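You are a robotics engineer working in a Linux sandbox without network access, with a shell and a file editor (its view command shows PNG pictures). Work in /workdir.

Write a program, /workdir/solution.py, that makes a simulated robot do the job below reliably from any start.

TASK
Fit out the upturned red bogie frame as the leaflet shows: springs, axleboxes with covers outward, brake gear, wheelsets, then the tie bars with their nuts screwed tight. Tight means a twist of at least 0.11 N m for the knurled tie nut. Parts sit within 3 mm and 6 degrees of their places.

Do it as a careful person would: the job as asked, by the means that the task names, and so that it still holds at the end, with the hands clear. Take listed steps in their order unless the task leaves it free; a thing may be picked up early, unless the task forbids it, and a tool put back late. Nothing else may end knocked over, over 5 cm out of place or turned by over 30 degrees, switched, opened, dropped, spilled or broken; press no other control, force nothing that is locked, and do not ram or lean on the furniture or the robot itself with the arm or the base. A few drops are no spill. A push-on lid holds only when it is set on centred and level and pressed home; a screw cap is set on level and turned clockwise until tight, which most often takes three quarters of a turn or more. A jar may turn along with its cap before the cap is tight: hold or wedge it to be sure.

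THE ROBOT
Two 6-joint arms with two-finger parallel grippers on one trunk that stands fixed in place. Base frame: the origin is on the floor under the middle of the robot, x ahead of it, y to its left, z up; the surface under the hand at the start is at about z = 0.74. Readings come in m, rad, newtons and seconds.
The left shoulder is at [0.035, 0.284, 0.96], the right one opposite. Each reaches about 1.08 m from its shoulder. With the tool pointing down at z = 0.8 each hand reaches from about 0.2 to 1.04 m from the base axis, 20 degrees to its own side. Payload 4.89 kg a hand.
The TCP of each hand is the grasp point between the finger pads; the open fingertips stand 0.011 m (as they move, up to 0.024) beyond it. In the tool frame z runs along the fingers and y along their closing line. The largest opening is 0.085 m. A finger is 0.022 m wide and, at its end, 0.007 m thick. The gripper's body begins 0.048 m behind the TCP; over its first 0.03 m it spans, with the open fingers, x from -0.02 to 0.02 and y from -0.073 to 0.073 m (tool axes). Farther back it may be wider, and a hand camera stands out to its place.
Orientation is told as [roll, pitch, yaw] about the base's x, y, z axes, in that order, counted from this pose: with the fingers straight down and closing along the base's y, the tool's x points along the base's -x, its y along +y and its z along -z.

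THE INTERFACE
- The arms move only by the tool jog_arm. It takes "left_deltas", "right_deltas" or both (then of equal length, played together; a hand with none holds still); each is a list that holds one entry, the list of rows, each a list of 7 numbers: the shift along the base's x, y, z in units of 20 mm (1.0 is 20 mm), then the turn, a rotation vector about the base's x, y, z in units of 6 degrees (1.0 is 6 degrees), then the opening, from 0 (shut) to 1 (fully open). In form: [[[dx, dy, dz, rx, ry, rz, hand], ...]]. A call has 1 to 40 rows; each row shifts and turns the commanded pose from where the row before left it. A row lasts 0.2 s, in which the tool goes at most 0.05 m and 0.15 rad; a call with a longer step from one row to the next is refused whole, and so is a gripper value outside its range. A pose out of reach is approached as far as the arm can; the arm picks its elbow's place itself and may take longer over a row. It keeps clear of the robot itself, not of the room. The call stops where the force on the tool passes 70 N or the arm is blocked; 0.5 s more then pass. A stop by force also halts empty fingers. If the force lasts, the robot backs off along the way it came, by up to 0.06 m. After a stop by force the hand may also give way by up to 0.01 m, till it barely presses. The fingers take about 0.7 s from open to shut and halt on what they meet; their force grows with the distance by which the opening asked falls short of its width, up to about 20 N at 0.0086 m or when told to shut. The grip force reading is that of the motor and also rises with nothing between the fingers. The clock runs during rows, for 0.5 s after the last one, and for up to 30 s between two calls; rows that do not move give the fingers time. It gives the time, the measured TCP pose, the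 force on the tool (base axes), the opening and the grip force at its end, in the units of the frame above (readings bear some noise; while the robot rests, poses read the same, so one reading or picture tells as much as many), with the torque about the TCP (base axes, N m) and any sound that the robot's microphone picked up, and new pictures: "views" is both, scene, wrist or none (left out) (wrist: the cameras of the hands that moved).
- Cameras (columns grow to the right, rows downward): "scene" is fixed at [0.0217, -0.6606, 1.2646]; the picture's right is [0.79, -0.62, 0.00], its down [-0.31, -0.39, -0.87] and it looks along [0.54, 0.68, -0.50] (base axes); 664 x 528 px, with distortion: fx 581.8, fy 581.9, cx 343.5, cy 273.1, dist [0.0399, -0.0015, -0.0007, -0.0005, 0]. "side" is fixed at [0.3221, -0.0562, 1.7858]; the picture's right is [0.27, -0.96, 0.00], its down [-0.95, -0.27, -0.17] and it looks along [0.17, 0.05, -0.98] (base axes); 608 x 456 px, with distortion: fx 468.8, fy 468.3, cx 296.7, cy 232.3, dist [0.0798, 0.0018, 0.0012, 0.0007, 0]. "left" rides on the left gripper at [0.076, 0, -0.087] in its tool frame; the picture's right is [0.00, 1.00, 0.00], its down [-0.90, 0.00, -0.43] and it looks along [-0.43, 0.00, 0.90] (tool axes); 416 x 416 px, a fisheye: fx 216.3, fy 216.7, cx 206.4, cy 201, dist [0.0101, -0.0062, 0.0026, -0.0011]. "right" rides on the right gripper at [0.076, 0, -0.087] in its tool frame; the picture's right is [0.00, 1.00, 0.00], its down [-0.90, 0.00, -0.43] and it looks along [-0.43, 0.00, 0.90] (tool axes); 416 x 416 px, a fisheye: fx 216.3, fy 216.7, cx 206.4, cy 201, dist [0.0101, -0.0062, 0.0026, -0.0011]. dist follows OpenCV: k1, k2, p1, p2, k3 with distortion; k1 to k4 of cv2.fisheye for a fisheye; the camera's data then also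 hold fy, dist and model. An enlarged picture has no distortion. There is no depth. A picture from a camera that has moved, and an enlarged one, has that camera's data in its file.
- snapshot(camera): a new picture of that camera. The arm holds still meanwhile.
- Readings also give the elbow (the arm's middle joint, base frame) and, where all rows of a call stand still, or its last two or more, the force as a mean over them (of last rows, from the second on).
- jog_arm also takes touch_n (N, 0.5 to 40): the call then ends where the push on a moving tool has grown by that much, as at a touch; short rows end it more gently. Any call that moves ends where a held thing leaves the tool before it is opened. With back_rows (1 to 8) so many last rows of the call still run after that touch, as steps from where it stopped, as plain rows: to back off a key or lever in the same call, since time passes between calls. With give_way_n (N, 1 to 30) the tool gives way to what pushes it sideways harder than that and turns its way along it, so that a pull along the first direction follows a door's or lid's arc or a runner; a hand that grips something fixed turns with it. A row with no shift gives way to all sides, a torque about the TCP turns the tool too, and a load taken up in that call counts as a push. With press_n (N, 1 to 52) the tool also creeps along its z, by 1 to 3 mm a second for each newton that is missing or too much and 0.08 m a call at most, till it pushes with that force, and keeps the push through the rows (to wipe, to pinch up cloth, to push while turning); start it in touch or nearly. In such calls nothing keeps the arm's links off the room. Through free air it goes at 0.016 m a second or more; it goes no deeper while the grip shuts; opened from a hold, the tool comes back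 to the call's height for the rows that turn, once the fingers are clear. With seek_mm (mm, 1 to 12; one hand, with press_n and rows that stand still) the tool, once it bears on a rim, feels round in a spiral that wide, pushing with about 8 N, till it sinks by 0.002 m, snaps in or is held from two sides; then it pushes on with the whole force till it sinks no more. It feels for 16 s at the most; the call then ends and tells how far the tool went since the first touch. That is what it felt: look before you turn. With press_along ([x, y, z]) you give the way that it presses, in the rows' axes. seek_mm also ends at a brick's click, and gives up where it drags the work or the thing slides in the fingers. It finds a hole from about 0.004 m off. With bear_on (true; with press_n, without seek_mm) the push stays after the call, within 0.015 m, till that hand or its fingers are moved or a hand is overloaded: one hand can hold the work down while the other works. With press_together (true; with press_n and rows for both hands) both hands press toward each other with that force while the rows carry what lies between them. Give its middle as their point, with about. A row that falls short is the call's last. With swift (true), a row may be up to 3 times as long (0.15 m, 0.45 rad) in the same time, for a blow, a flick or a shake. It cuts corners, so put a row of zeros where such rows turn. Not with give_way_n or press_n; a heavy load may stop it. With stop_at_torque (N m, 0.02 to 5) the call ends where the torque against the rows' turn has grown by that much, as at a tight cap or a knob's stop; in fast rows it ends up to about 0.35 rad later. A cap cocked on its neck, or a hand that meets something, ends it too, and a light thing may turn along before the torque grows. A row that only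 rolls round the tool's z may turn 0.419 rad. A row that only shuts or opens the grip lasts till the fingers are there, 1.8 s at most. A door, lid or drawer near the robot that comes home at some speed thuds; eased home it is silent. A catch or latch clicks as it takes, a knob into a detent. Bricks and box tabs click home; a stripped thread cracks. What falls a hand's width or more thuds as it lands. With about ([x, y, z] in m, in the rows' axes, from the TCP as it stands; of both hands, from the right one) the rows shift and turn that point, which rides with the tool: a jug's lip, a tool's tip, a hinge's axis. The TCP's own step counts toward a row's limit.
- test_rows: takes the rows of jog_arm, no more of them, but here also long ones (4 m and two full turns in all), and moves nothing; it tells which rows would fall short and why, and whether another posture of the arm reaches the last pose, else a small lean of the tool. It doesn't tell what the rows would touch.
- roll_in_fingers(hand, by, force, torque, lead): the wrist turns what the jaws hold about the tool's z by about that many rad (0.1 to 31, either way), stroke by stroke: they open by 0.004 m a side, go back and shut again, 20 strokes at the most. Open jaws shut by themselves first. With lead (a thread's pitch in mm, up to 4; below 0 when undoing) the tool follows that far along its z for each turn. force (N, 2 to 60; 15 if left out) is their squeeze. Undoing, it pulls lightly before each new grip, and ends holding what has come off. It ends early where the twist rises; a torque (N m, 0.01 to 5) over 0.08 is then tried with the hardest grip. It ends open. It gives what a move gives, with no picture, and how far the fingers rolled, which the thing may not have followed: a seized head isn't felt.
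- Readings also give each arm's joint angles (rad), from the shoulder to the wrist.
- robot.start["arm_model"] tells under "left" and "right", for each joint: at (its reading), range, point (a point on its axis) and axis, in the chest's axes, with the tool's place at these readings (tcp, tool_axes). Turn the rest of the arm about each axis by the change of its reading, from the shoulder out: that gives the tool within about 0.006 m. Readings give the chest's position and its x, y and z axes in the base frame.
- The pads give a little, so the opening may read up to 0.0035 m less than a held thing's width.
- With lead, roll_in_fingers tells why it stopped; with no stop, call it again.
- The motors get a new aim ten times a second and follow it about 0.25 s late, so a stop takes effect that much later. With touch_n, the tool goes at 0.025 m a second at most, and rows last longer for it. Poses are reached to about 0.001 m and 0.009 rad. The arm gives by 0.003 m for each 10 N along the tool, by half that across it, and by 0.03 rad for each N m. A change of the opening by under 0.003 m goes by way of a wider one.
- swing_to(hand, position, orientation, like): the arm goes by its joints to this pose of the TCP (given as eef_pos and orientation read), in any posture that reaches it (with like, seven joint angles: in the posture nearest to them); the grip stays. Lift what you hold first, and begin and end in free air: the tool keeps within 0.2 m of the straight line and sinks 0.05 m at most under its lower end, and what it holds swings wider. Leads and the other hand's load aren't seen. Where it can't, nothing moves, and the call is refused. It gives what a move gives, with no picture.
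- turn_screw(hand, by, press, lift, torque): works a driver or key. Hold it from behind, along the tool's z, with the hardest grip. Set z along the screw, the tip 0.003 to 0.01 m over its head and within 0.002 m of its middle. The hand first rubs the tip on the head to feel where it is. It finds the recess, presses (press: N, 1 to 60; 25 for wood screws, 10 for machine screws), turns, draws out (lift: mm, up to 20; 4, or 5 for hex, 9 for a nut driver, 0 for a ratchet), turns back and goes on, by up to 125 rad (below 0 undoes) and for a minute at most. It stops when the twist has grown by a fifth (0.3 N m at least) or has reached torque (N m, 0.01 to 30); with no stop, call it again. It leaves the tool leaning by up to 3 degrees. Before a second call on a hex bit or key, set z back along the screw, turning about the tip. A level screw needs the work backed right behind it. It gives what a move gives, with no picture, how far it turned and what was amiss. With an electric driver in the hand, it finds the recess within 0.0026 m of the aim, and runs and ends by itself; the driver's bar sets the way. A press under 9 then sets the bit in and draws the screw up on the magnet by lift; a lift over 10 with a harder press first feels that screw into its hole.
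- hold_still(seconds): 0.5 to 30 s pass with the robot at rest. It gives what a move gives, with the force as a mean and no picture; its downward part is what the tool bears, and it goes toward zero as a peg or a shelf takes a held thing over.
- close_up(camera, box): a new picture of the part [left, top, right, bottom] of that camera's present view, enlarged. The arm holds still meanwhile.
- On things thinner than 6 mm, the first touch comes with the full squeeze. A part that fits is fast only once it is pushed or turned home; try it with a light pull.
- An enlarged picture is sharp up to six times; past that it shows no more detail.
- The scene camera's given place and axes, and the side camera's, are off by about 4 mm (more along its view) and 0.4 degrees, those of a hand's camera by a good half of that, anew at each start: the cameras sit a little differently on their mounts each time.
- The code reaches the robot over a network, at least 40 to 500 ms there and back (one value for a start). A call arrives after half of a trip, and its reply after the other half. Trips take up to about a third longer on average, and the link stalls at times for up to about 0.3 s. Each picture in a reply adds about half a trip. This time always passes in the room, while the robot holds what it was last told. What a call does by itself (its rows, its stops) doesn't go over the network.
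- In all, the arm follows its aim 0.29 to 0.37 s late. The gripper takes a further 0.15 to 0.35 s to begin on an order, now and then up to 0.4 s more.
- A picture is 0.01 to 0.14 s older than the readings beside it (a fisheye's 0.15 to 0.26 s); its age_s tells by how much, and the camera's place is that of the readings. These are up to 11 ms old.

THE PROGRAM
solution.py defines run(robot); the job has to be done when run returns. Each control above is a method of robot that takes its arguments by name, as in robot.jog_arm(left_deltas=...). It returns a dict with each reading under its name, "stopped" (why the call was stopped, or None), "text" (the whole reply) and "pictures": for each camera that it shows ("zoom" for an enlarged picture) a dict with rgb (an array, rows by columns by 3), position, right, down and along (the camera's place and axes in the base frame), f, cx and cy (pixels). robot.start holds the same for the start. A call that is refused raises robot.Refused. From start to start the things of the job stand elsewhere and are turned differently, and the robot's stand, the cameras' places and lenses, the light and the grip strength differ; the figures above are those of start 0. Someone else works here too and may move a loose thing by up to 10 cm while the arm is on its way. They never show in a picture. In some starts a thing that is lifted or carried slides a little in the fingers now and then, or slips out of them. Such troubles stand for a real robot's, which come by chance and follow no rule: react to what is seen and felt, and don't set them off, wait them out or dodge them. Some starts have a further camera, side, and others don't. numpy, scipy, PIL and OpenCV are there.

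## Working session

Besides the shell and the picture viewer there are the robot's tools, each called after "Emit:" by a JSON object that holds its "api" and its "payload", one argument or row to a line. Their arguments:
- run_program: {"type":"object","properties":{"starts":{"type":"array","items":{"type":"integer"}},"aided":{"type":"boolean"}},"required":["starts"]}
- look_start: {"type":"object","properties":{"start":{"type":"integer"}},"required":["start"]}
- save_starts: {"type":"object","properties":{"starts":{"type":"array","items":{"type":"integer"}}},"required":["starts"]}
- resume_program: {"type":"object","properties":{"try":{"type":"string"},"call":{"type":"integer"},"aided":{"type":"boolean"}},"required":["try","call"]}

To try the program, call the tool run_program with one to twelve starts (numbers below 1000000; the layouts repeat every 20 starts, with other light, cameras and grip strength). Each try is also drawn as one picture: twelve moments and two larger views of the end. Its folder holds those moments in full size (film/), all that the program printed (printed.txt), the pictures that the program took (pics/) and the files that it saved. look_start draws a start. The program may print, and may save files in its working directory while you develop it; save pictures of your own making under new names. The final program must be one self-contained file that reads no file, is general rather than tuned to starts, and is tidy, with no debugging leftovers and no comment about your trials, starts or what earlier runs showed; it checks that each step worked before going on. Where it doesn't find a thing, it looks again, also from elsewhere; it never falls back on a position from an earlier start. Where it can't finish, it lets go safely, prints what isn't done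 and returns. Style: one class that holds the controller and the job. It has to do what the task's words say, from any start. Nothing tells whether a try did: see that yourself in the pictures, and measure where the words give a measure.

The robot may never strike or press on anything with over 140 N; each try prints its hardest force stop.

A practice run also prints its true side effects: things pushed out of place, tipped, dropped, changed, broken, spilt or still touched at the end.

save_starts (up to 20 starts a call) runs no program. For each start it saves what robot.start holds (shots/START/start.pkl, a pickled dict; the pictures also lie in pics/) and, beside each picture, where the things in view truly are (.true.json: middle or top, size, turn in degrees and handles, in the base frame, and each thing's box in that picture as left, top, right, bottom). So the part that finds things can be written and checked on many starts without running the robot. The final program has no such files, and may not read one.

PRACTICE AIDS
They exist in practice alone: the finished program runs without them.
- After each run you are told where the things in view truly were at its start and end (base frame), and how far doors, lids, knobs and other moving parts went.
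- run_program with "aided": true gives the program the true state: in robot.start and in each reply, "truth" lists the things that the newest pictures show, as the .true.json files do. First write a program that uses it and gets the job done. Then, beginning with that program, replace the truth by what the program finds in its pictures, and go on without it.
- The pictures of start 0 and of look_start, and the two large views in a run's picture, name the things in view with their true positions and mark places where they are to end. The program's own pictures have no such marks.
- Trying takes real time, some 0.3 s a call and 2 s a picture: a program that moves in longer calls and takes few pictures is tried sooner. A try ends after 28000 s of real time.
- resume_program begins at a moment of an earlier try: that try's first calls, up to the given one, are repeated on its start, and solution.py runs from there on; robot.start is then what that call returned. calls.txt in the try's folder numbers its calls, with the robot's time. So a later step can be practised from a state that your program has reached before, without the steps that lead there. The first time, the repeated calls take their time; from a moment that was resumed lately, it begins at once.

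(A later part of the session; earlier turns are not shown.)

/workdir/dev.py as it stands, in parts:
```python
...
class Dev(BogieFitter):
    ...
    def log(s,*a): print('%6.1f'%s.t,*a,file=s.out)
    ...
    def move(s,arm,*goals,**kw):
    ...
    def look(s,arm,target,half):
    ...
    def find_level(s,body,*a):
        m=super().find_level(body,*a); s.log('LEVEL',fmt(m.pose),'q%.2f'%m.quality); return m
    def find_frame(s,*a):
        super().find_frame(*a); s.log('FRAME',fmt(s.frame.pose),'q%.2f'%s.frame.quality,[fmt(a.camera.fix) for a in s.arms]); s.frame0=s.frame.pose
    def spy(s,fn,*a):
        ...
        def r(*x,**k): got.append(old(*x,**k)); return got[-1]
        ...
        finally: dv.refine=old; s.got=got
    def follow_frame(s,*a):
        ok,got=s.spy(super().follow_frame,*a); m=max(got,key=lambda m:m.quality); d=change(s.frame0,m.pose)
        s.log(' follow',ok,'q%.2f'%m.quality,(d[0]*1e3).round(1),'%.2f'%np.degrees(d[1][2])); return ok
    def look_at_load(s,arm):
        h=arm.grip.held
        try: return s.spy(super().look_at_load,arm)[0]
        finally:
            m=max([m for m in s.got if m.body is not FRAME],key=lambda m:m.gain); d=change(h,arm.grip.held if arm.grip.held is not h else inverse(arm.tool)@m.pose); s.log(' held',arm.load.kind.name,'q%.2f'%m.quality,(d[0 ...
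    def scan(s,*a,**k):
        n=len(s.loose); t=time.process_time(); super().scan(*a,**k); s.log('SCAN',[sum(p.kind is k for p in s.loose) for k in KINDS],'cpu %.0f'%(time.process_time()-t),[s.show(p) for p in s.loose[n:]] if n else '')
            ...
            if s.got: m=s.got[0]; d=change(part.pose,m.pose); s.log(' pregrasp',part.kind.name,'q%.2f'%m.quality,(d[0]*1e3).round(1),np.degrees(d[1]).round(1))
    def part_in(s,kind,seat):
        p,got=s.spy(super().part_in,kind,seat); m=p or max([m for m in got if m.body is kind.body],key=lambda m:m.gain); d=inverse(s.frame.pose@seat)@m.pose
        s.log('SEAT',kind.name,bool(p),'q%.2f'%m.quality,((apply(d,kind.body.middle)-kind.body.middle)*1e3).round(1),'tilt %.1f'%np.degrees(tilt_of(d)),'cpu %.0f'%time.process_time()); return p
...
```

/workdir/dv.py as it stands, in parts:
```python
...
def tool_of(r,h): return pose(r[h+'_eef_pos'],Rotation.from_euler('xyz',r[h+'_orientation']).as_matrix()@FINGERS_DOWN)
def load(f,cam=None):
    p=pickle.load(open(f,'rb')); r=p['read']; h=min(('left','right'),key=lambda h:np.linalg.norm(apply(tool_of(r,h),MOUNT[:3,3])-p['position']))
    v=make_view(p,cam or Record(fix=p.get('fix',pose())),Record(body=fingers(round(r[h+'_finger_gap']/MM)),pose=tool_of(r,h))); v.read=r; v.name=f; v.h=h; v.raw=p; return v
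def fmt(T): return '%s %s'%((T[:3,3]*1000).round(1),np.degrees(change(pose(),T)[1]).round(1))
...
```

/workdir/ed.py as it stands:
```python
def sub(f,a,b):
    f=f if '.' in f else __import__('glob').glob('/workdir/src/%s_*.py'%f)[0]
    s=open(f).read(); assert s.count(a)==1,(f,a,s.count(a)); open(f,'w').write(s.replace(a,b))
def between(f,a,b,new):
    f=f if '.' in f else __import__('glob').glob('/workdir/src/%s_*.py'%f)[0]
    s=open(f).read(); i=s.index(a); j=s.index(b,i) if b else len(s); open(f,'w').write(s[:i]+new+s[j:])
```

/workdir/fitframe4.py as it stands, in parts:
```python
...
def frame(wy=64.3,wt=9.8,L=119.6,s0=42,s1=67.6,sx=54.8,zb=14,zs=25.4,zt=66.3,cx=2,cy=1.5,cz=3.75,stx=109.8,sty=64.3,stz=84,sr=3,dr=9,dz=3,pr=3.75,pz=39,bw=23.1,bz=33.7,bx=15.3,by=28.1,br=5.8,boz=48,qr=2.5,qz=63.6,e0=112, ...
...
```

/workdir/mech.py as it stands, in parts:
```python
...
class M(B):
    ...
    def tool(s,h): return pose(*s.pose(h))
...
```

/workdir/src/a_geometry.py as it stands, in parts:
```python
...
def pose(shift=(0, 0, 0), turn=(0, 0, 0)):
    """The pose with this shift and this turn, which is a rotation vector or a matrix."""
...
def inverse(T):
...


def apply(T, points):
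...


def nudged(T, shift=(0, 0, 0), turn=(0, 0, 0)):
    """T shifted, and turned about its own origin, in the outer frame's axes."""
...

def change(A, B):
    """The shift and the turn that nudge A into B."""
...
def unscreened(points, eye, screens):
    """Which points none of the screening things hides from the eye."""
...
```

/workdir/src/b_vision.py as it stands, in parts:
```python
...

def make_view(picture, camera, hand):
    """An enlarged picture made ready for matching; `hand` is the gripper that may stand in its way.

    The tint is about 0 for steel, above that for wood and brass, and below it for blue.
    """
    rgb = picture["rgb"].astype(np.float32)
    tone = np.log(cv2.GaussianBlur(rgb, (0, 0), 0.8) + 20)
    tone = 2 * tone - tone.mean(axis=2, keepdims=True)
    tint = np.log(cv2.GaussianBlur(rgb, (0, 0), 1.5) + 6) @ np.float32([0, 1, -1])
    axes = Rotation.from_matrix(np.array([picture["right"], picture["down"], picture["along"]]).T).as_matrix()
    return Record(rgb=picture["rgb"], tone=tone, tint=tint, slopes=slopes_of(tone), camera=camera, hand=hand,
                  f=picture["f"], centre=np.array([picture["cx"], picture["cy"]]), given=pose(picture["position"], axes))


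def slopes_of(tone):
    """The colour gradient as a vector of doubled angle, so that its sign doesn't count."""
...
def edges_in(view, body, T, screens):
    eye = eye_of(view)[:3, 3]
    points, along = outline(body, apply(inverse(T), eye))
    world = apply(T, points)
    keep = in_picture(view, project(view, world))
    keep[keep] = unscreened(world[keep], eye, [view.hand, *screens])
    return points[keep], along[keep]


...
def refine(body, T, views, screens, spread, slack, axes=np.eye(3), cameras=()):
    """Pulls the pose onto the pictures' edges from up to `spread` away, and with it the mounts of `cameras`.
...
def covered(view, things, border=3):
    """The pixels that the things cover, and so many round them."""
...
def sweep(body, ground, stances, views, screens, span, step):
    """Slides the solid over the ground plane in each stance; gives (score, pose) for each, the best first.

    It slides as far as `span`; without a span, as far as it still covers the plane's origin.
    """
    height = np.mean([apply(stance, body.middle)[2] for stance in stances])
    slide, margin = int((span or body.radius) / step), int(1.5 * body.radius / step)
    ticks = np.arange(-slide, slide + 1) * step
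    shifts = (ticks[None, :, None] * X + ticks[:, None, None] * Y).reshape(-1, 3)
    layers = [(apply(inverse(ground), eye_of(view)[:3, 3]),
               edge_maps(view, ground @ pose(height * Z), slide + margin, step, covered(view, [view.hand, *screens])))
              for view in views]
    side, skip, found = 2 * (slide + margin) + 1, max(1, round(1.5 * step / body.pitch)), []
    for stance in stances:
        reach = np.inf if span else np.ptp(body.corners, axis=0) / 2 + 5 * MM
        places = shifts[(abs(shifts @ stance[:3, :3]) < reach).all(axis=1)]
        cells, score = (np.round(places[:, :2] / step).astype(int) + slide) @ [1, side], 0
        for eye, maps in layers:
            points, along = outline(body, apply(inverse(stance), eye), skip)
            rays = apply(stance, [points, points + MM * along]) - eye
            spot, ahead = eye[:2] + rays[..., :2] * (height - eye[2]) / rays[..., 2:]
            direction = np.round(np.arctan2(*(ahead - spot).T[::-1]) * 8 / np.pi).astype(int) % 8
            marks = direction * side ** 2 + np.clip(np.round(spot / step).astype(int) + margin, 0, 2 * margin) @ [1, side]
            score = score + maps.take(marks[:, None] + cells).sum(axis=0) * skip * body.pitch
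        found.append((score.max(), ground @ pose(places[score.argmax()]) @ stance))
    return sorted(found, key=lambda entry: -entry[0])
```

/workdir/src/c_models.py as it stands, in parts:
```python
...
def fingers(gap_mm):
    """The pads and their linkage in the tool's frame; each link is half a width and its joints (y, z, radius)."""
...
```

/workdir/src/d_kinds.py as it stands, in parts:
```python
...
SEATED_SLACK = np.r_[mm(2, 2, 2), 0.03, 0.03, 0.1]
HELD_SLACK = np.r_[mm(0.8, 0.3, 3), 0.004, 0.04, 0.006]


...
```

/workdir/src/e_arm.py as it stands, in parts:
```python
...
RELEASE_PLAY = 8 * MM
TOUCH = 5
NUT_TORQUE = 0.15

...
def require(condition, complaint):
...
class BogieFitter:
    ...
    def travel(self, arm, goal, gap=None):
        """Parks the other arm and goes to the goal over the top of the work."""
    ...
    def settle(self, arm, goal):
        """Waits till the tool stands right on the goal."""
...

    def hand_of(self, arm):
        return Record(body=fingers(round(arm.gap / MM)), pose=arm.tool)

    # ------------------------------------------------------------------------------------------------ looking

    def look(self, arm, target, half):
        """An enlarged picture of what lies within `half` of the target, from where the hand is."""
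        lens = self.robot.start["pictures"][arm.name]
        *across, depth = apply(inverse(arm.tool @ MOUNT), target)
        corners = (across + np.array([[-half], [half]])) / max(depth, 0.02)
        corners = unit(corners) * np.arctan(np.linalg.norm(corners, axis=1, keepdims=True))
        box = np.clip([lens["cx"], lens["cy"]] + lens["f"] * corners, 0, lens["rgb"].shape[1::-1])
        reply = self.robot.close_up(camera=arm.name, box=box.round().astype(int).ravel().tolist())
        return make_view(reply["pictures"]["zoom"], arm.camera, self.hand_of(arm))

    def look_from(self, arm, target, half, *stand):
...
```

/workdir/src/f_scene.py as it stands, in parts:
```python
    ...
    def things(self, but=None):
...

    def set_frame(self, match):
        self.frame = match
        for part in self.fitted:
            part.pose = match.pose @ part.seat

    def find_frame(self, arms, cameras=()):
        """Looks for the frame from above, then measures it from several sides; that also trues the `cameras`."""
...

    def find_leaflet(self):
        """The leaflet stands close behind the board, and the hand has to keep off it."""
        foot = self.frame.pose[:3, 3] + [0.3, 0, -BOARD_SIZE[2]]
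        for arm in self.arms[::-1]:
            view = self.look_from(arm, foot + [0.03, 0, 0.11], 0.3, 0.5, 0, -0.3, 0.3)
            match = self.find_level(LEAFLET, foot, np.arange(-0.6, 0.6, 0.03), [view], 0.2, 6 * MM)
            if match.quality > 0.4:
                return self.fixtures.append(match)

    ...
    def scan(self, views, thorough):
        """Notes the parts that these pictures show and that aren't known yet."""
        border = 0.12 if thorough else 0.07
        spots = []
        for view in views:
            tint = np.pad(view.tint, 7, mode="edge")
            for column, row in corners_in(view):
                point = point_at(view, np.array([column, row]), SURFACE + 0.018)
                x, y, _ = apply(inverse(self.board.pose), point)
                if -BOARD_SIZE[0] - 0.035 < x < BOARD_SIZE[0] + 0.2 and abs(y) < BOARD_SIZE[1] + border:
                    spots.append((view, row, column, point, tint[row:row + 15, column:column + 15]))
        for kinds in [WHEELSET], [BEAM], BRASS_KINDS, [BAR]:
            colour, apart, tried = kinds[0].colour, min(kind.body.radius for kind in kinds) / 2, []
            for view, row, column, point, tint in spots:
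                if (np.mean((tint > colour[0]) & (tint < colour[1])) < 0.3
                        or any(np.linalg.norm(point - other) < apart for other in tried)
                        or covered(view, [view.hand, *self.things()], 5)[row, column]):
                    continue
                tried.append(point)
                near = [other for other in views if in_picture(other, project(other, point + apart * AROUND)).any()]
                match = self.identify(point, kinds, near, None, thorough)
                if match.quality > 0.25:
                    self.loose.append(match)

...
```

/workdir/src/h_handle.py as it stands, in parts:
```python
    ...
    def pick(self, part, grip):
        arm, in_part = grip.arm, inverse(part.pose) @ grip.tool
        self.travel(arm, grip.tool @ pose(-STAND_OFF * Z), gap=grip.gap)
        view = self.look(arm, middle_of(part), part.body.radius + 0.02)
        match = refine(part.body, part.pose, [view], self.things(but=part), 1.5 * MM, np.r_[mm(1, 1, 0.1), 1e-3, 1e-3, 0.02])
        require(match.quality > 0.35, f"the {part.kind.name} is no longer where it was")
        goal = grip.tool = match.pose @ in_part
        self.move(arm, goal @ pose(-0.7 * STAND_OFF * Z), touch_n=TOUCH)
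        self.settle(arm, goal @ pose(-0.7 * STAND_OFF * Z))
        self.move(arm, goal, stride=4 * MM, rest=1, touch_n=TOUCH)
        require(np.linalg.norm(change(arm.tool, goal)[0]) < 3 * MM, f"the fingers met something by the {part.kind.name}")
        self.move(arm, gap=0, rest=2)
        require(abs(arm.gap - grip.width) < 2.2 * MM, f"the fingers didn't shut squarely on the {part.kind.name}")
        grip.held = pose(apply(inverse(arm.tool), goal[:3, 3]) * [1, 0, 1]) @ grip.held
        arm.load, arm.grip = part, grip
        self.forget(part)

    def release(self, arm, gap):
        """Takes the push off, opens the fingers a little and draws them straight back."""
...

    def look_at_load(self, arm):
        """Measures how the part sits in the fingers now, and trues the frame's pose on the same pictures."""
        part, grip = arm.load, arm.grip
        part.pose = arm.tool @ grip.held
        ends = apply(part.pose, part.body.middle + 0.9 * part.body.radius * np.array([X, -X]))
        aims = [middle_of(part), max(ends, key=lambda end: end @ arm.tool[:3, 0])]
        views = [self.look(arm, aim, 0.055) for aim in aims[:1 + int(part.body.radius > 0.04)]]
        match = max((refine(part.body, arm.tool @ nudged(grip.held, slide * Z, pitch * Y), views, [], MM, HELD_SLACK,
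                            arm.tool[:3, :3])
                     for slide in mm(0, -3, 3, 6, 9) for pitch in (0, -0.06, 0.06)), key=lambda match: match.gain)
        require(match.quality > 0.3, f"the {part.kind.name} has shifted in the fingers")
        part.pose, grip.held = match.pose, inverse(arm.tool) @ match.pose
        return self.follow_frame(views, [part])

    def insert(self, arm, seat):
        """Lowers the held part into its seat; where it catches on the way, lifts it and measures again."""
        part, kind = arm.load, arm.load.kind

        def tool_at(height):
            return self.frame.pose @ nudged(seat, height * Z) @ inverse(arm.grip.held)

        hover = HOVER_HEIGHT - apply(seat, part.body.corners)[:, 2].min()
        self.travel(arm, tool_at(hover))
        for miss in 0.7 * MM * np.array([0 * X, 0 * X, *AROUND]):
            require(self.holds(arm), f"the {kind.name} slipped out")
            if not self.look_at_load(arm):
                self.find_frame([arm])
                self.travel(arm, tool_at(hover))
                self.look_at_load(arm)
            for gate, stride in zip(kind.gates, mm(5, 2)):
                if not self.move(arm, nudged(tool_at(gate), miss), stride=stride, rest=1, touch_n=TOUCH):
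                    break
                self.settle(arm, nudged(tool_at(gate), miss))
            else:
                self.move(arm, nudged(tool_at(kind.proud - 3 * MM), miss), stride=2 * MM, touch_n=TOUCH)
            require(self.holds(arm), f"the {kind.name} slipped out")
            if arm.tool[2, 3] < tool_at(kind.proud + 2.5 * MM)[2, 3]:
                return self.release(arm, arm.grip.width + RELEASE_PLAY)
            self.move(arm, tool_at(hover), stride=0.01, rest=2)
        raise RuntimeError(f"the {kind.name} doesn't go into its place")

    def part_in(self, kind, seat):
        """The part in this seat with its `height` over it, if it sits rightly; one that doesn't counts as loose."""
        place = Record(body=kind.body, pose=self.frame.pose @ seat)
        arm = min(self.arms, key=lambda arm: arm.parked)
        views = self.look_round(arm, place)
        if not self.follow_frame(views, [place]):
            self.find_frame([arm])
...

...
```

```bash
cd /workdir && python t13.py 010_start0 010_start8 2>&1 | cut -c1-190
```

```text
010_start0
026 Hring 0.66 0.67  0.1  0.3 0.01  |027  ring 0.74 0.74  0.2  0.1 -0.03 |032 Hring 0.72 0.73  0.0 -0.2 0.00  |033  ring 0.73 0.73  0.0  0.1 0.00  |040 Hring 0.68 0.69  0.1 -0.1 -0.03 
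041  ring 0.74 0.77 -0.0  0.3 0.06  |046 Hring 0.76 0.76  0.1 -0.1 -0.02 |047  ring 0.72 0.73  0.1  0.2 0.00  |052 Hebox 0.68 0.67  0.1  0.1 -0.02 |053  ebox 0.65 0.66 -0.1  0.2 0.09  
058 Hebox 0.70 0.73  0.5 -0.2 0.01  |059  ebox 0.70 0.71  0.2 -0.2 -0.03 |064 Hebox 0.67 0.69 -0.2  0.1 0.00  |065  ebox 0.67 0.67 -0.1  0.2 -0.02 |070 Hebox 0.70 0.72  0.3 -0.0 -0.04 
071  ebox 0.77 0.77 -0.1  0.1 0.04  |076 Hbeam 0.71 0.72 -0.1 -0.2 -0.03 |078  beam 0.73 0.72  0.0 -0.0 0.01  |083 Hbeam 0.73 0.73  0.2 -0.2 -0.04 |085  beam 0.71 0.72 -0.1  0.1 -0.00 
090 Hlink 0.76 0.75  0.1 -0.2 -0.05 |091  link 0.71 0.71  0.0  0.1 -0.05 |096 Hlset 0.72 0.73  0.1 -0.4 -0.01 |098  lset 0.74 0.74 -0.0  0.1 0.00  |103 Hlset 0.73 0.73 -0.2 -0.1 -0.03 
105  lset 0.69 0.70 -0.2 -0.2 0.01  |110 H bar 0.69 0.73 -0.1 -0.1 0.12  |112   bar 0.55 0.55  0.1 -0.3 0.05  |117 H bar 0.71 0.74 -0.4 -0.4 -0.00 |119   bar 0.74 0.73 -0.4  0.0 0.07  
124 Hnut  0.56 0.56 -0.0 -0.2 -0.10 |125 Hnut  0.56 0.57 -0.2 -0.2 -0.13 |126  nut  0.66 0.67  0.1  0.2 0.06  |130  nut  0.67 0.67 -0.1  0.2 0.06  |135 Hnut  0.50 0.54  0.3  0.1 -0.08 
136 Hnut  0.62 0.64  0.0  0.1 -0.06 |137  nut  0.50 0.55  0.3  0.1 -0.12 |141  nut  0.67 0.67  0.2  0.2 0.06  |146 Hnut  0.58 0.67 -0.2  0.0 -0.09 |147 Hnut  0.62 0.53  0.4  0.0 -0.06 
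148  nut  0.51 0.52  0.4 -0.0 -0.13 |152  nut  0.67 0.65  0.3  0.3 0.06  
010_start8
029 Hring 0.69 0.71  0.2 -0.3 0.05  |030  ring 0.70 0.74 -0.2 -0.2 0.06  |035 Hring 0.72 0.74  0.4  0.2 0.05  |036  ring 0.65 0.70  0.4  0.1 0.09  |041 Hring 0.52 0.62  0.9 -0.1 -0.07 
042  ring 0.70 0.71  0.5  0.0 -0.05 |051  ring 0.67 0.66  0.3  0.1 -0.01 |056 Hring 0.72 0.76  0.4 -0.1 -0.00 |057  ring 0.71 0.69  0.2  0.2 0.01  |062 Hebox 0.68 0.70  0.1 -0.4 0.07  
063  ebox 0.66 0.77 -0.4 -0.1 0.14  |068 Hebox 0.73 0.73  0.0 -0.1 0.00  |069  ebox 0.75 0.75  0.1  0.1 0.01  |074 Hebox 0.59 0.62  0.6 -0.2 -0.02 |075  ebox 0.61 0.61  0.6  0.1 -0.02 
080 Hebox 0.68 0.74  0.6 -0.0 -0.02 |081  ebox 0.75 0.76  0.2  0.1 0.05  |086 Hbeam 0.74 0.74  0.2 -0.1 -0.01 |088 Hbeam 0.72 0.73  0.2 -0.2 -0.01 |090  beam 0.76 0.76 -0.1  0.1 0.02  
095 Hbeam 0.74 0.75  0.0 -0.4 -0.00 |097  beam 0.74 0.74  0.0 -0.1 0.02  |102 Hlink 0.72 0.75  0.3 -0.4 -0.04 |103  link 0.67 0.69  0.3 -0.0 -0.00 |108 Hlset 0.72 0.73 -0.1 -0.4 0.07  
110  lset 0.74 0.74 -0.3  0.0 0.05  |115 Hlset 0.73 0.73  0.2 -0.1 -0.04 |117  lset 0.68 0.68  0.0 -0.1 -0.04 |122 H bar 0.64 0.64  0.0 -0.1 0.03  |124   bar 0.55 0.55  0.1 -0.2 0.06  
129 H bar 0.83 0.83 -0.1  0.2 0.05  |131   bar 0.71 0.71 -0.2  0.2 0.09  |136 Hnut  0.56 0.56  0.1 -0.4 -0.04 |137  nut  0.49 0.55 -0.3 -0.2 -0.07 |139  nut  0.56 0.63  0.2 -0.2 -0.07 
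144 Hnut  0.42 0.54  0.3 -0.6 -0.05 |145 Hnut  0.48 0.58  0.4 -0.6 -0.09 |146  nut  0.73 0.73 -0.0  0.1 0.01  |150  nut  0.60 0.59 -0.1 -0.1 0.05  |158 Hnut  0.63 0.63  0.2 -0.1 0.07  
159  nut  0.70 0.71  0.2  0.1 0.05  |161  nut  0.79 0.79  0.1  0.1 -0.02 |166 Hnut  0.42 0.58  0.7 -0.0 0.05  |167  nut  0.42 0.52  0.6 -0.1 0.07  |171  nut  0.55 0.55  0.3 -0.0 -0.06 
176 Hnut  0.43 0.59  0.7 -0.3 0.08  |177 Hnut  0.43 0.54  0.6 -0.0 0.04  |178  nut  0.45 0.52  0.5 -0.0 0.09  
```

```bash
cd /workdir && cat > /tmp/e1.py <<'EOF'
import sys; sys.path.insert(0,'/workdir')
from ed import *
# views carry the hand and its load as screens
sub('b','''def make_view(picture, camera, hand):
    """An enlarged picture made ready for matching; `hand` is the gripper that may stand in its way.
''','''def make_view(picture, camera, in_front):
    """An enlarged picture made ready for matching; `in_front` are the fingers and what they hold.
''')
sub('b','''slopes=slopes_of(tone), camera=camera, hand=hand,''','''slopes=slopes_of(tone), camera=camera, in_front=in_front,''')
sub('b','''unscreened(world[keep], eye, [view.hand, *screens])''','''unscreened(world[keep], eye, [thing for thing in view.in_front if thing.body is not body] + screens)''')
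sub('b','''covered(view, [view.hand, *screens])))''','''covered(view, view.in_front + screens)))''')
sub('f','''covered(view, [view.hand, *self.things()], 5)''','''covered(view, view.in_front + self.things(), 5)''')
sub('e','''    def hand_of(self, arm):
        return Record(body=fingers(round(arm.gap / MM)), pose=arm.tool)

''','')
sub('e','''        return make_view(reply["pictures"]["zoom"], arm.camera, self.hand_of(arm))''','''        in_front = [Record(body=fingers(round(arm.gap / MM)), pose=arm.tool)]
        if arm.load:
            in_front.append(Record(body=arm.load.body, pose=arm.tool @ arm.grip.held))
        return make_view(reply["pictures"]["zoom"], arm.camera, in_front)''')
# frame
between('f','    def find_frame(','    def find_leaflet(','''    def find_frame(self, arms):
        """Looks for the frame from above, then measures it from several sides; the first time, that trues the cameras."""
        if self.frame:
            level, heading, cameras = self.frame.pose[2, 3], change(pose(), self.frame.pose)[1][2], []
        else:
            level, heading, cameras = SURFACE + BOARD_SIZE[2], QUARTER, [arm.camera for arm in arms]
        slack = np.r_[mm(20, 20, 3 if cameras else 0.05), 1e-4, 1e-4, 0.1]
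        for x, y in (0.56, 0), (0.5, 0.15), (0.5, -0.15), (0.7, 0.1), (0.7, -0.1):
            view = self.look_from(arms[0], np.array([x, y, level + 0.03]), 0.27, 0.5, 0, 0, 0.3)
            match = self.find_level(FRAME, (x, y, level), heading + np.arange(-QUARTER, QUARTER, 0.06), [view], 0.2, 4 * MM)
            if match.quality < 0.4:
                continue
            views = [self.look_from(arm, match.pose[:3, 3] + [0, aside, 0.05], 0.42 * away, away, yaw, pitch)
                     for arm in arms for away, yaw, pitch, aside in
                     [(0.27, 1.5, 0.44, -0.04), (0.25, 1.5, -0.15, 0.05), (0.24, 0, -0.2, 0.06 * arm.side),
                      (0.25, -1.5, -0.15, -0.05), (0.38, -1.5, 0.44, 0)]]
            for spread in mm(8, 2):
                fitted = [Record(body=part.body, pose=match.pose @ part.seat) for part in self.fitted]
                match = refine(FRAME, match.pose, views, fitted, spread, slack, cameras=cameras)
            if match.quality > 0.45:
                self.frame = match
                for part in self.fitted:
                    part.pose = match.pose @ part.seat
                return
        raise RuntimeError("the frame wasn't found")

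    def frame_stands(self, views, seat, within, screens=()):
        """Whether close pictures show the frame with this seat still where it was measured."""
        match = refine(FRAME, self.frame.pose, views, [*self.fitted, *screens], 2 * MM, STANDING_SLACK)
        return match.quality > 0.35 and np.linalg.norm(change(self.frame.pose @ seat, match.pose @ seat)[0]) < within

''')
sub('f','''    def set_frame(self, match):
        self.frame = match
        for part in self.fitted:
            part.pose = match.pose @ part.seat

''','')
sub('d','''HELD_SLACK = np.r_[mm(0.8, 0.3, 3), 0.004, 0.04, 0.006]
''','''STANDING_SLACK = np.r_[mm(3, 3, 0.05), 1e-5, 1e-5, 0.002]
SHORT_HELD_SLACK = np.r_[mm(0.1, 1, 3), 0.002, 0.004, 0.004]
LONG_HELD_SLACK = np.r_[mm(2, 1, 3), 0.002, 0.01, 0.004]
''')
sub('h','''        grip.held = pose(apply(inverse(arm.tool), goal[:3, 3]) * [1, 0, 1]) @ grip.held
''','''        grip.held = grip.taken = pose(apply(inverse(arm.tool), goal[:3, 3]) * [1, 0, 1]) @ grip.held
''')
between('h','    def look_at_load(','    def part_in(','''    def look_at_load(self, arm):
        """Measures how the part sits in the fingers now, and gives the pictures."""
        part, grip = arm.load, arm.grip
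        require(self.holds(arm), f"the {part.kind.name} slipped out")
        middle, *ends = apply(arm.tool @ grip.taken, part.body.middle + np.outer([0, 0.9, -0.9], part.body.radius * X))
        if part.body.radius > 0.04:
            aims, slack = [middle, max(ends, key=arm.tool[:3, 0].dot)], LONG_HELD_SLACK
        else:
            aims, slack = [middle], SHORT_HELD_SLACK
        views = [self.look(arm, aim, 0.055) for aim in aims]
        match = max((refine(part.body, arm.tool @ nudged(grip.taken, slide * Z), views, [], MM, slack, arm.tool[:3, :3])
                     for slide in mm(0, -3, 3, 6, 9)),
                    key=lambda match: match.gain * (1 - 15 * abs((inverse(arm.tool) @ match.pose - grip.taken)[2, 3])))
        require(match.quality > 0.3, f"the {part.kind.name} has shifted in the fingers")
        grip.held = inverse(arm.tool) @ match.pose
        return views

    def insert(self, arm, seat):
        """Lowers the held part into its seat; where it catches on the way, lifts it, measures and tries beside."""
        kind = arm.load.kind
        hover = HOVER_HEIGHT - apply(seat, kind.body.corners)[:, 2].min()
        well_in = kind.proud + min(6 * MM, 0.3 * (kind.gates[-1] - kind.proud))

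        def tool_at(height):
            return self.frame.pose @ nudged(seat, height * Z) @ inverse(arm.grip.held) @ pose(aside)

        for attempt, aside in enumerate(TRIAL_OFFSETS):
            if attempt == 1:
                self.find_frame([arm])
            self.travel(arm, tool_at(hover))
            if not self.frame_stands(self.look_at_load(arm), seat, 2.5 * MM):
                self.find_frame([arm])
                self.travel(arm, tool_at(hover))
                self.look_at_load(arm)
            for gate, stride in zip(kind.gates, mm(5, 2)):
                if not self.move(arm, tool_at(gate), stride=stride, rest=1, touch_n=TOUCH):
                    break
                self.settle(arm, tool_at(gate))
            else:
                self.move(arm, tool_at(kind.proud - 4 * MM), stride=2 * MM, touch_n=TOUCH)
            require(self.holds(arm), f"the {kind.name} slipped out")
            if arm.tool[2, 3] < tool_at(well_in)[2, 3]:
                return self.release(arm, arm.grip.width + RELEASE_PLAY)
            self.move(arm, tool_at(hover), stride=0.01)
        raise RuntimeError(f"the {kind.name} doesn't go into its place")

''')
sub('h','''        if not self.follow_frame(views, [place]):''','''        if not self.frame_stands(views, seat, 0.8 * MM, [place]):''')
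sub('e','''TOUCH = 5
''','''TRIAL_OFFSETS = mm(0 * X, 0 * X, 1.3 * X, -1.3 * X, Y, -Y, 2.6 * X, -2.6 * X)
TOUCH = 5
''')
# dev
sub('/workdir/dv.py',"Record(body=fingers(round(r[h+'_finger_gap']/MM)),pose=tool_of(r,h))); v.read=r;","[Record(body=fingers(round(r[h+'_finger_gap']/MM)),pose=tool_of(r,h))]); v.hand=v.in_front[0]; v.in_front+=[Record(body={k.name:k for k in KINDS}[l[0]].body,pose=v.hand.pose@l[1]) for l in p.get('state',{}).get('load',[]) if l]; v.read=r;")
between('/workdir/dev.py','    def follow_frame(','    def scan(','''    def frame_stands(s,views,seat,*a):
        ok,got=s.spy(super().frame_stands,views,seat,*a); m=got[0]; d=change(s.frame.pose@seat,m.pose@seat)
        s.log(' stands',ok,'q%.2f'%m.quality,(d[0][:2]*1e3).round(1),'%.2f'%np.degrees(d[1][2])); return ok
    def look_at_load(s,arm):
        h=arm.grip.held; s.got=[]
        try: return s.spy(super().look_at_load,arm)[0]
        finally:
          if s.got:
            m=max(s.got,key=lambda m:m.gain); d=change(arm.grip.taken,arm.grip.held if arm.grip.held is not h else inverse(arm.tool)@m.pose); s.log(' held',arm.load.kind.name,'q%.2f'%m.quality,(d[0]*1e3).round(1),np.degrees(d[1]).round(1))
    def holds(s,arm):
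        f=sys._getframe(1)
        if f.f_code.co_name=='insert':
            L=f.f_locals; s.log(' DEPTH',L['kind'].name,L['attempt'],'%.1f'%(1e3*(arm.tool[2,3]-L['tool_at'](L['kind'].proud)[2,3])))
        return super().holds(arm)
''')
EOF
python /tmp/e1.py && python -c "import dev" && grep -n "\.hand\b\|follow_frame\|set_frame\|HELD_SLACK" src/*.py
```

```text
src/d_kinds.py:67:SHORT_HELD_SLACK = np.r_[mm(0.1, 1, 3), 0.002, 0.004, 0.004]
src/d_kinds.py:68:LONG_HELD_SLACK = np.r_[mm(2, 1, 3), 0.002, 0.01, 0.004]
src/h_handle.py:59:            aims, slack = [middle, max(ends, key=arm.tool[:3, 0].dot)], LONG_HELD_SLACK
src/h_handle.py:61:            aims, slack = [middle], SHORT_HELD_SLACK
```

```bash
cd /workdir && df -h . | tail -1; du -sh runs/010_start0 runs; free -m; cat t7.py | head -20; /usr/bin/time -v python t7.py 2 2>&1 | egrep "Maximum res|Elapsed|Error|error" ; cat solution.py
```

```text
/dev/vda        252G  2.9G   79G   4% /
137M	runs/010_start0
1.3G	runs
               total        used        free      shared  buff/cache   available
Mem:            3984         337        3381          13         493        3647
Swap:              0           0           0
from off import *
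for s in map(int,sys.argv[1:]):
    m=setup(s); tr=truths(s); V=m.views('tile'); t=time.time(); ident=m.identify; rej=[]
    def idf(p,k,v,*a):
        r=ident(p,k,v,*a); r.tint=tint_of(r,v); rej.append(r); return r
    m.identify=idf; m.scan(V,False); print('==',s,'%.1fs'%(time.time()-t),[sum(p.kind is k for p in m.loose) for k in KINDS])
    print('  ok ',' '.join('%s %.0f/%.0f/%.0f'%(k.name[-4:],*[100*min(getattr(p,a) for p in m.loose if p.kind is k) for a in('quality','tint')],100*max(p.tint for p in m.loose if p.kind is k)) for k in KINDS if any(p.kind is k for p in m.loose)))
    for p in m.loose:
        o=compare(p,tr)
        if 'BAD' in o or '???' in o or (p.kind is NUT and tilt_of(p.pose)>.1): print('    ',o)
    print('  rej',' '.join('%s %.0f/%.0f'%(r.kind.name[-4:],100*r.quality,100*r.tint) for r in rej if not any(r is p for p in m.loose)))
import sys; sys.path.insert(0,'/workdir')
from dev import run
import dev; dev.LIMIT[0]=4
```

```bash
cd /workdir && cat off.py; ls runs | tr '\n' ' '
```

```text
from dev import *
from layouts import things as truths
class Fake: pass
def offline(run):
    m=Dev.__new__(Dev); m.out=sys.stdout; m.t=0; m.frame=m.board=None; m.fixtures=[]; m.loose=[]; m.fitted=[]
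    m.arms=[Record(name=n,side=s,shoulder=np.array([.06,.42*s,.96]),parked=False,aim=tool_pose([.5,0,1,0,0,0]),camera=Record(fix=pose())) for n,s in(('right',-1),('left',1))]
    def views(k):
        V=[load(f) for f in sorted(glob.glob(f'{run}/v*{k}.pkl'))]
        for v in V: v.camera=m.arms[v.h=='left'].camera
        return V
    m.views=views; return m
def setup(s):
    m=offline(f'runs/009_start{s}'); f=f'tmp/setup{s}.pkl'
    if not os.path.exists(f):
        t=time.time(); F=m.find_level(FRAME,[.56,0,.749],np.arange(0,np.pi,.06),m.views('first'),.2,4*MM); print(s,'frame',fmt(F.pose),'q %.2f'%F.quality,'%.1fs'%(time.time()-t))
        t=time.time(); F=refine(FRAME,F.pose,m.views('cal'),[],8*MM,np.r_[mm(20,20,3),.0001,.0001,.1],cameras=[a.camera for a in m.arms]); m.frame=F=refine(FRAME,F.pose,m.views('cal'),[],2*MM,np.r_[mm(20,20,3),.0001,.0001,.1],cameras=[a.camera for a in m.arms]); print('  cal',fmt(F.pose),'q %.2f'%F.quality,[fmt(a.camera.fix) for a in m.arms],'%.1fs'%(time.time()-t))
        c=F.pose[:3,3]-9*MM*Z; t=time.time()
        B=m.find_level(BOARD,c+[.04,0,0],np.arange(-.3,.3,.015),m.views('tile'),.12,4*MM); L=m.find_level(LEAFLET,c+[.3,0,0],np.arange(-.6,.6,.03),m.views('leaf'),.2,6*MM)
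        print('  board',fmt(B.pose),'q %.2f'%B.quality,'leaf',fmt(L.pose),'q %.2f'%L.quality,'%.1fs'%(time.time()-t))
        pickle.dump((F.pose,B.pose,L.pose,[a.camera.fix for a in m.arms]),open(f,'wb'))
    F,B,L,C=pickle.load(open(f,'rb')); m.frame,m.board,m.fixtures=Record(body=FRAME,pose=F),Record(body=BOARD,pose=B),[Record(body=LEAFLET,pose=L)]
    for a,c in zip(m.arms,C): a.camera.fix=c
    return m
def wrap(a,p=360): return (a+p/2)%p-p/2
def compare(r,tr):
    c=apply(r.pose,{'axlebox':mm(0,1.5,9.9)}.get(r.kind.name,r.body.middle)); t=min(tr,key=lambda t:np.linalg.norm(c-t['centre'])+('frame' in t['name']))
    o='%-10s q%.2f g%4.0f tilt %2.0f'%(r.kind.name,r.quality,r.gain*1e3,np.degrees(tilt_of(r.pose)))
    if np.linalg.norm(c-t['centre'])>.02: return o+' at %s'%(c*1e3).round()+('' if r.kind is NUT else ' ???')
    yaw=np.degrees(np.arctan2(r.pose[1,0],r.pose[0,0])); e=0 if r.kind.round else wrap(yaw-t['yaw']-{'axlebox':180,'brake beam':-90,'wheelset':90}.get(r.kind.name,0),360/min(2,len(r.kind.twins)))
    d=(c-t['centre'])*1e3; bad=r.kind.name not in t['name'] or abs(e)>5 or abs(d[:2]).max()>1.5
    return o+' true %2d e %s yaw %.0f'%(t['tilt'],d.round(1),e)+(' BAD '+t['name'] if bad else '')
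002_start0 003_start0 004_start0 005_start0 006_start0 007_start1 007_start2 007_start3 007_start4 007_start5 007_start6 007_start7 007_start9 008_start1 008_start3 008_start6 009_start13 009_start17 009_start4 009_start5 009_start6 009_start7 009_start8 010_start0 010_start5 010_start8 
```

```bash
cd /workdir && sed -i "s/'2'/'13'/" /tmp/m.py && python /tmp/m.py
```

```text
   0.0 SCAN [4, 4, 2, 1, 2, 2, 4] cpu 31 
== 13 32.4s [4, 4, 2, 1, 2, 2, 4]
  ok  ring 45/80/95 ebox 55/43/59 beam 69/-39/-36 link 75/88/88 lset 56/17/17  bar 64/2/4 nut 53/75/82
     nut        q0.53 g  30 tilt 77 at [ 871. -117.  757.]
     axlebox    q0.59 g  75 tilt 14 true 29 e [ 0.8  0.3 -0.1] yaw -178 BAD bronze axlebox
  rej lset 0/32 lset 1/26 lset 2/3 lset 2/3 lset 1/9 lset 10/25 lset 6/3 lset 2/22 lset 2/21 lset 3/3 lset 1/5 lset 13/23 lset 6/2 lset 12/26 lset 12/23 ebox 0/19 ebox 0/23  bar 5/-2  bar 1/-2
173.556 MB (416, 416, 3)
```

```bash
cd /workdir && cp stub.py solution.py; echo "import dev; dev.LIMIT[0]=6" >> solution.py; rm -f STOP
```

```text
(no output)
```

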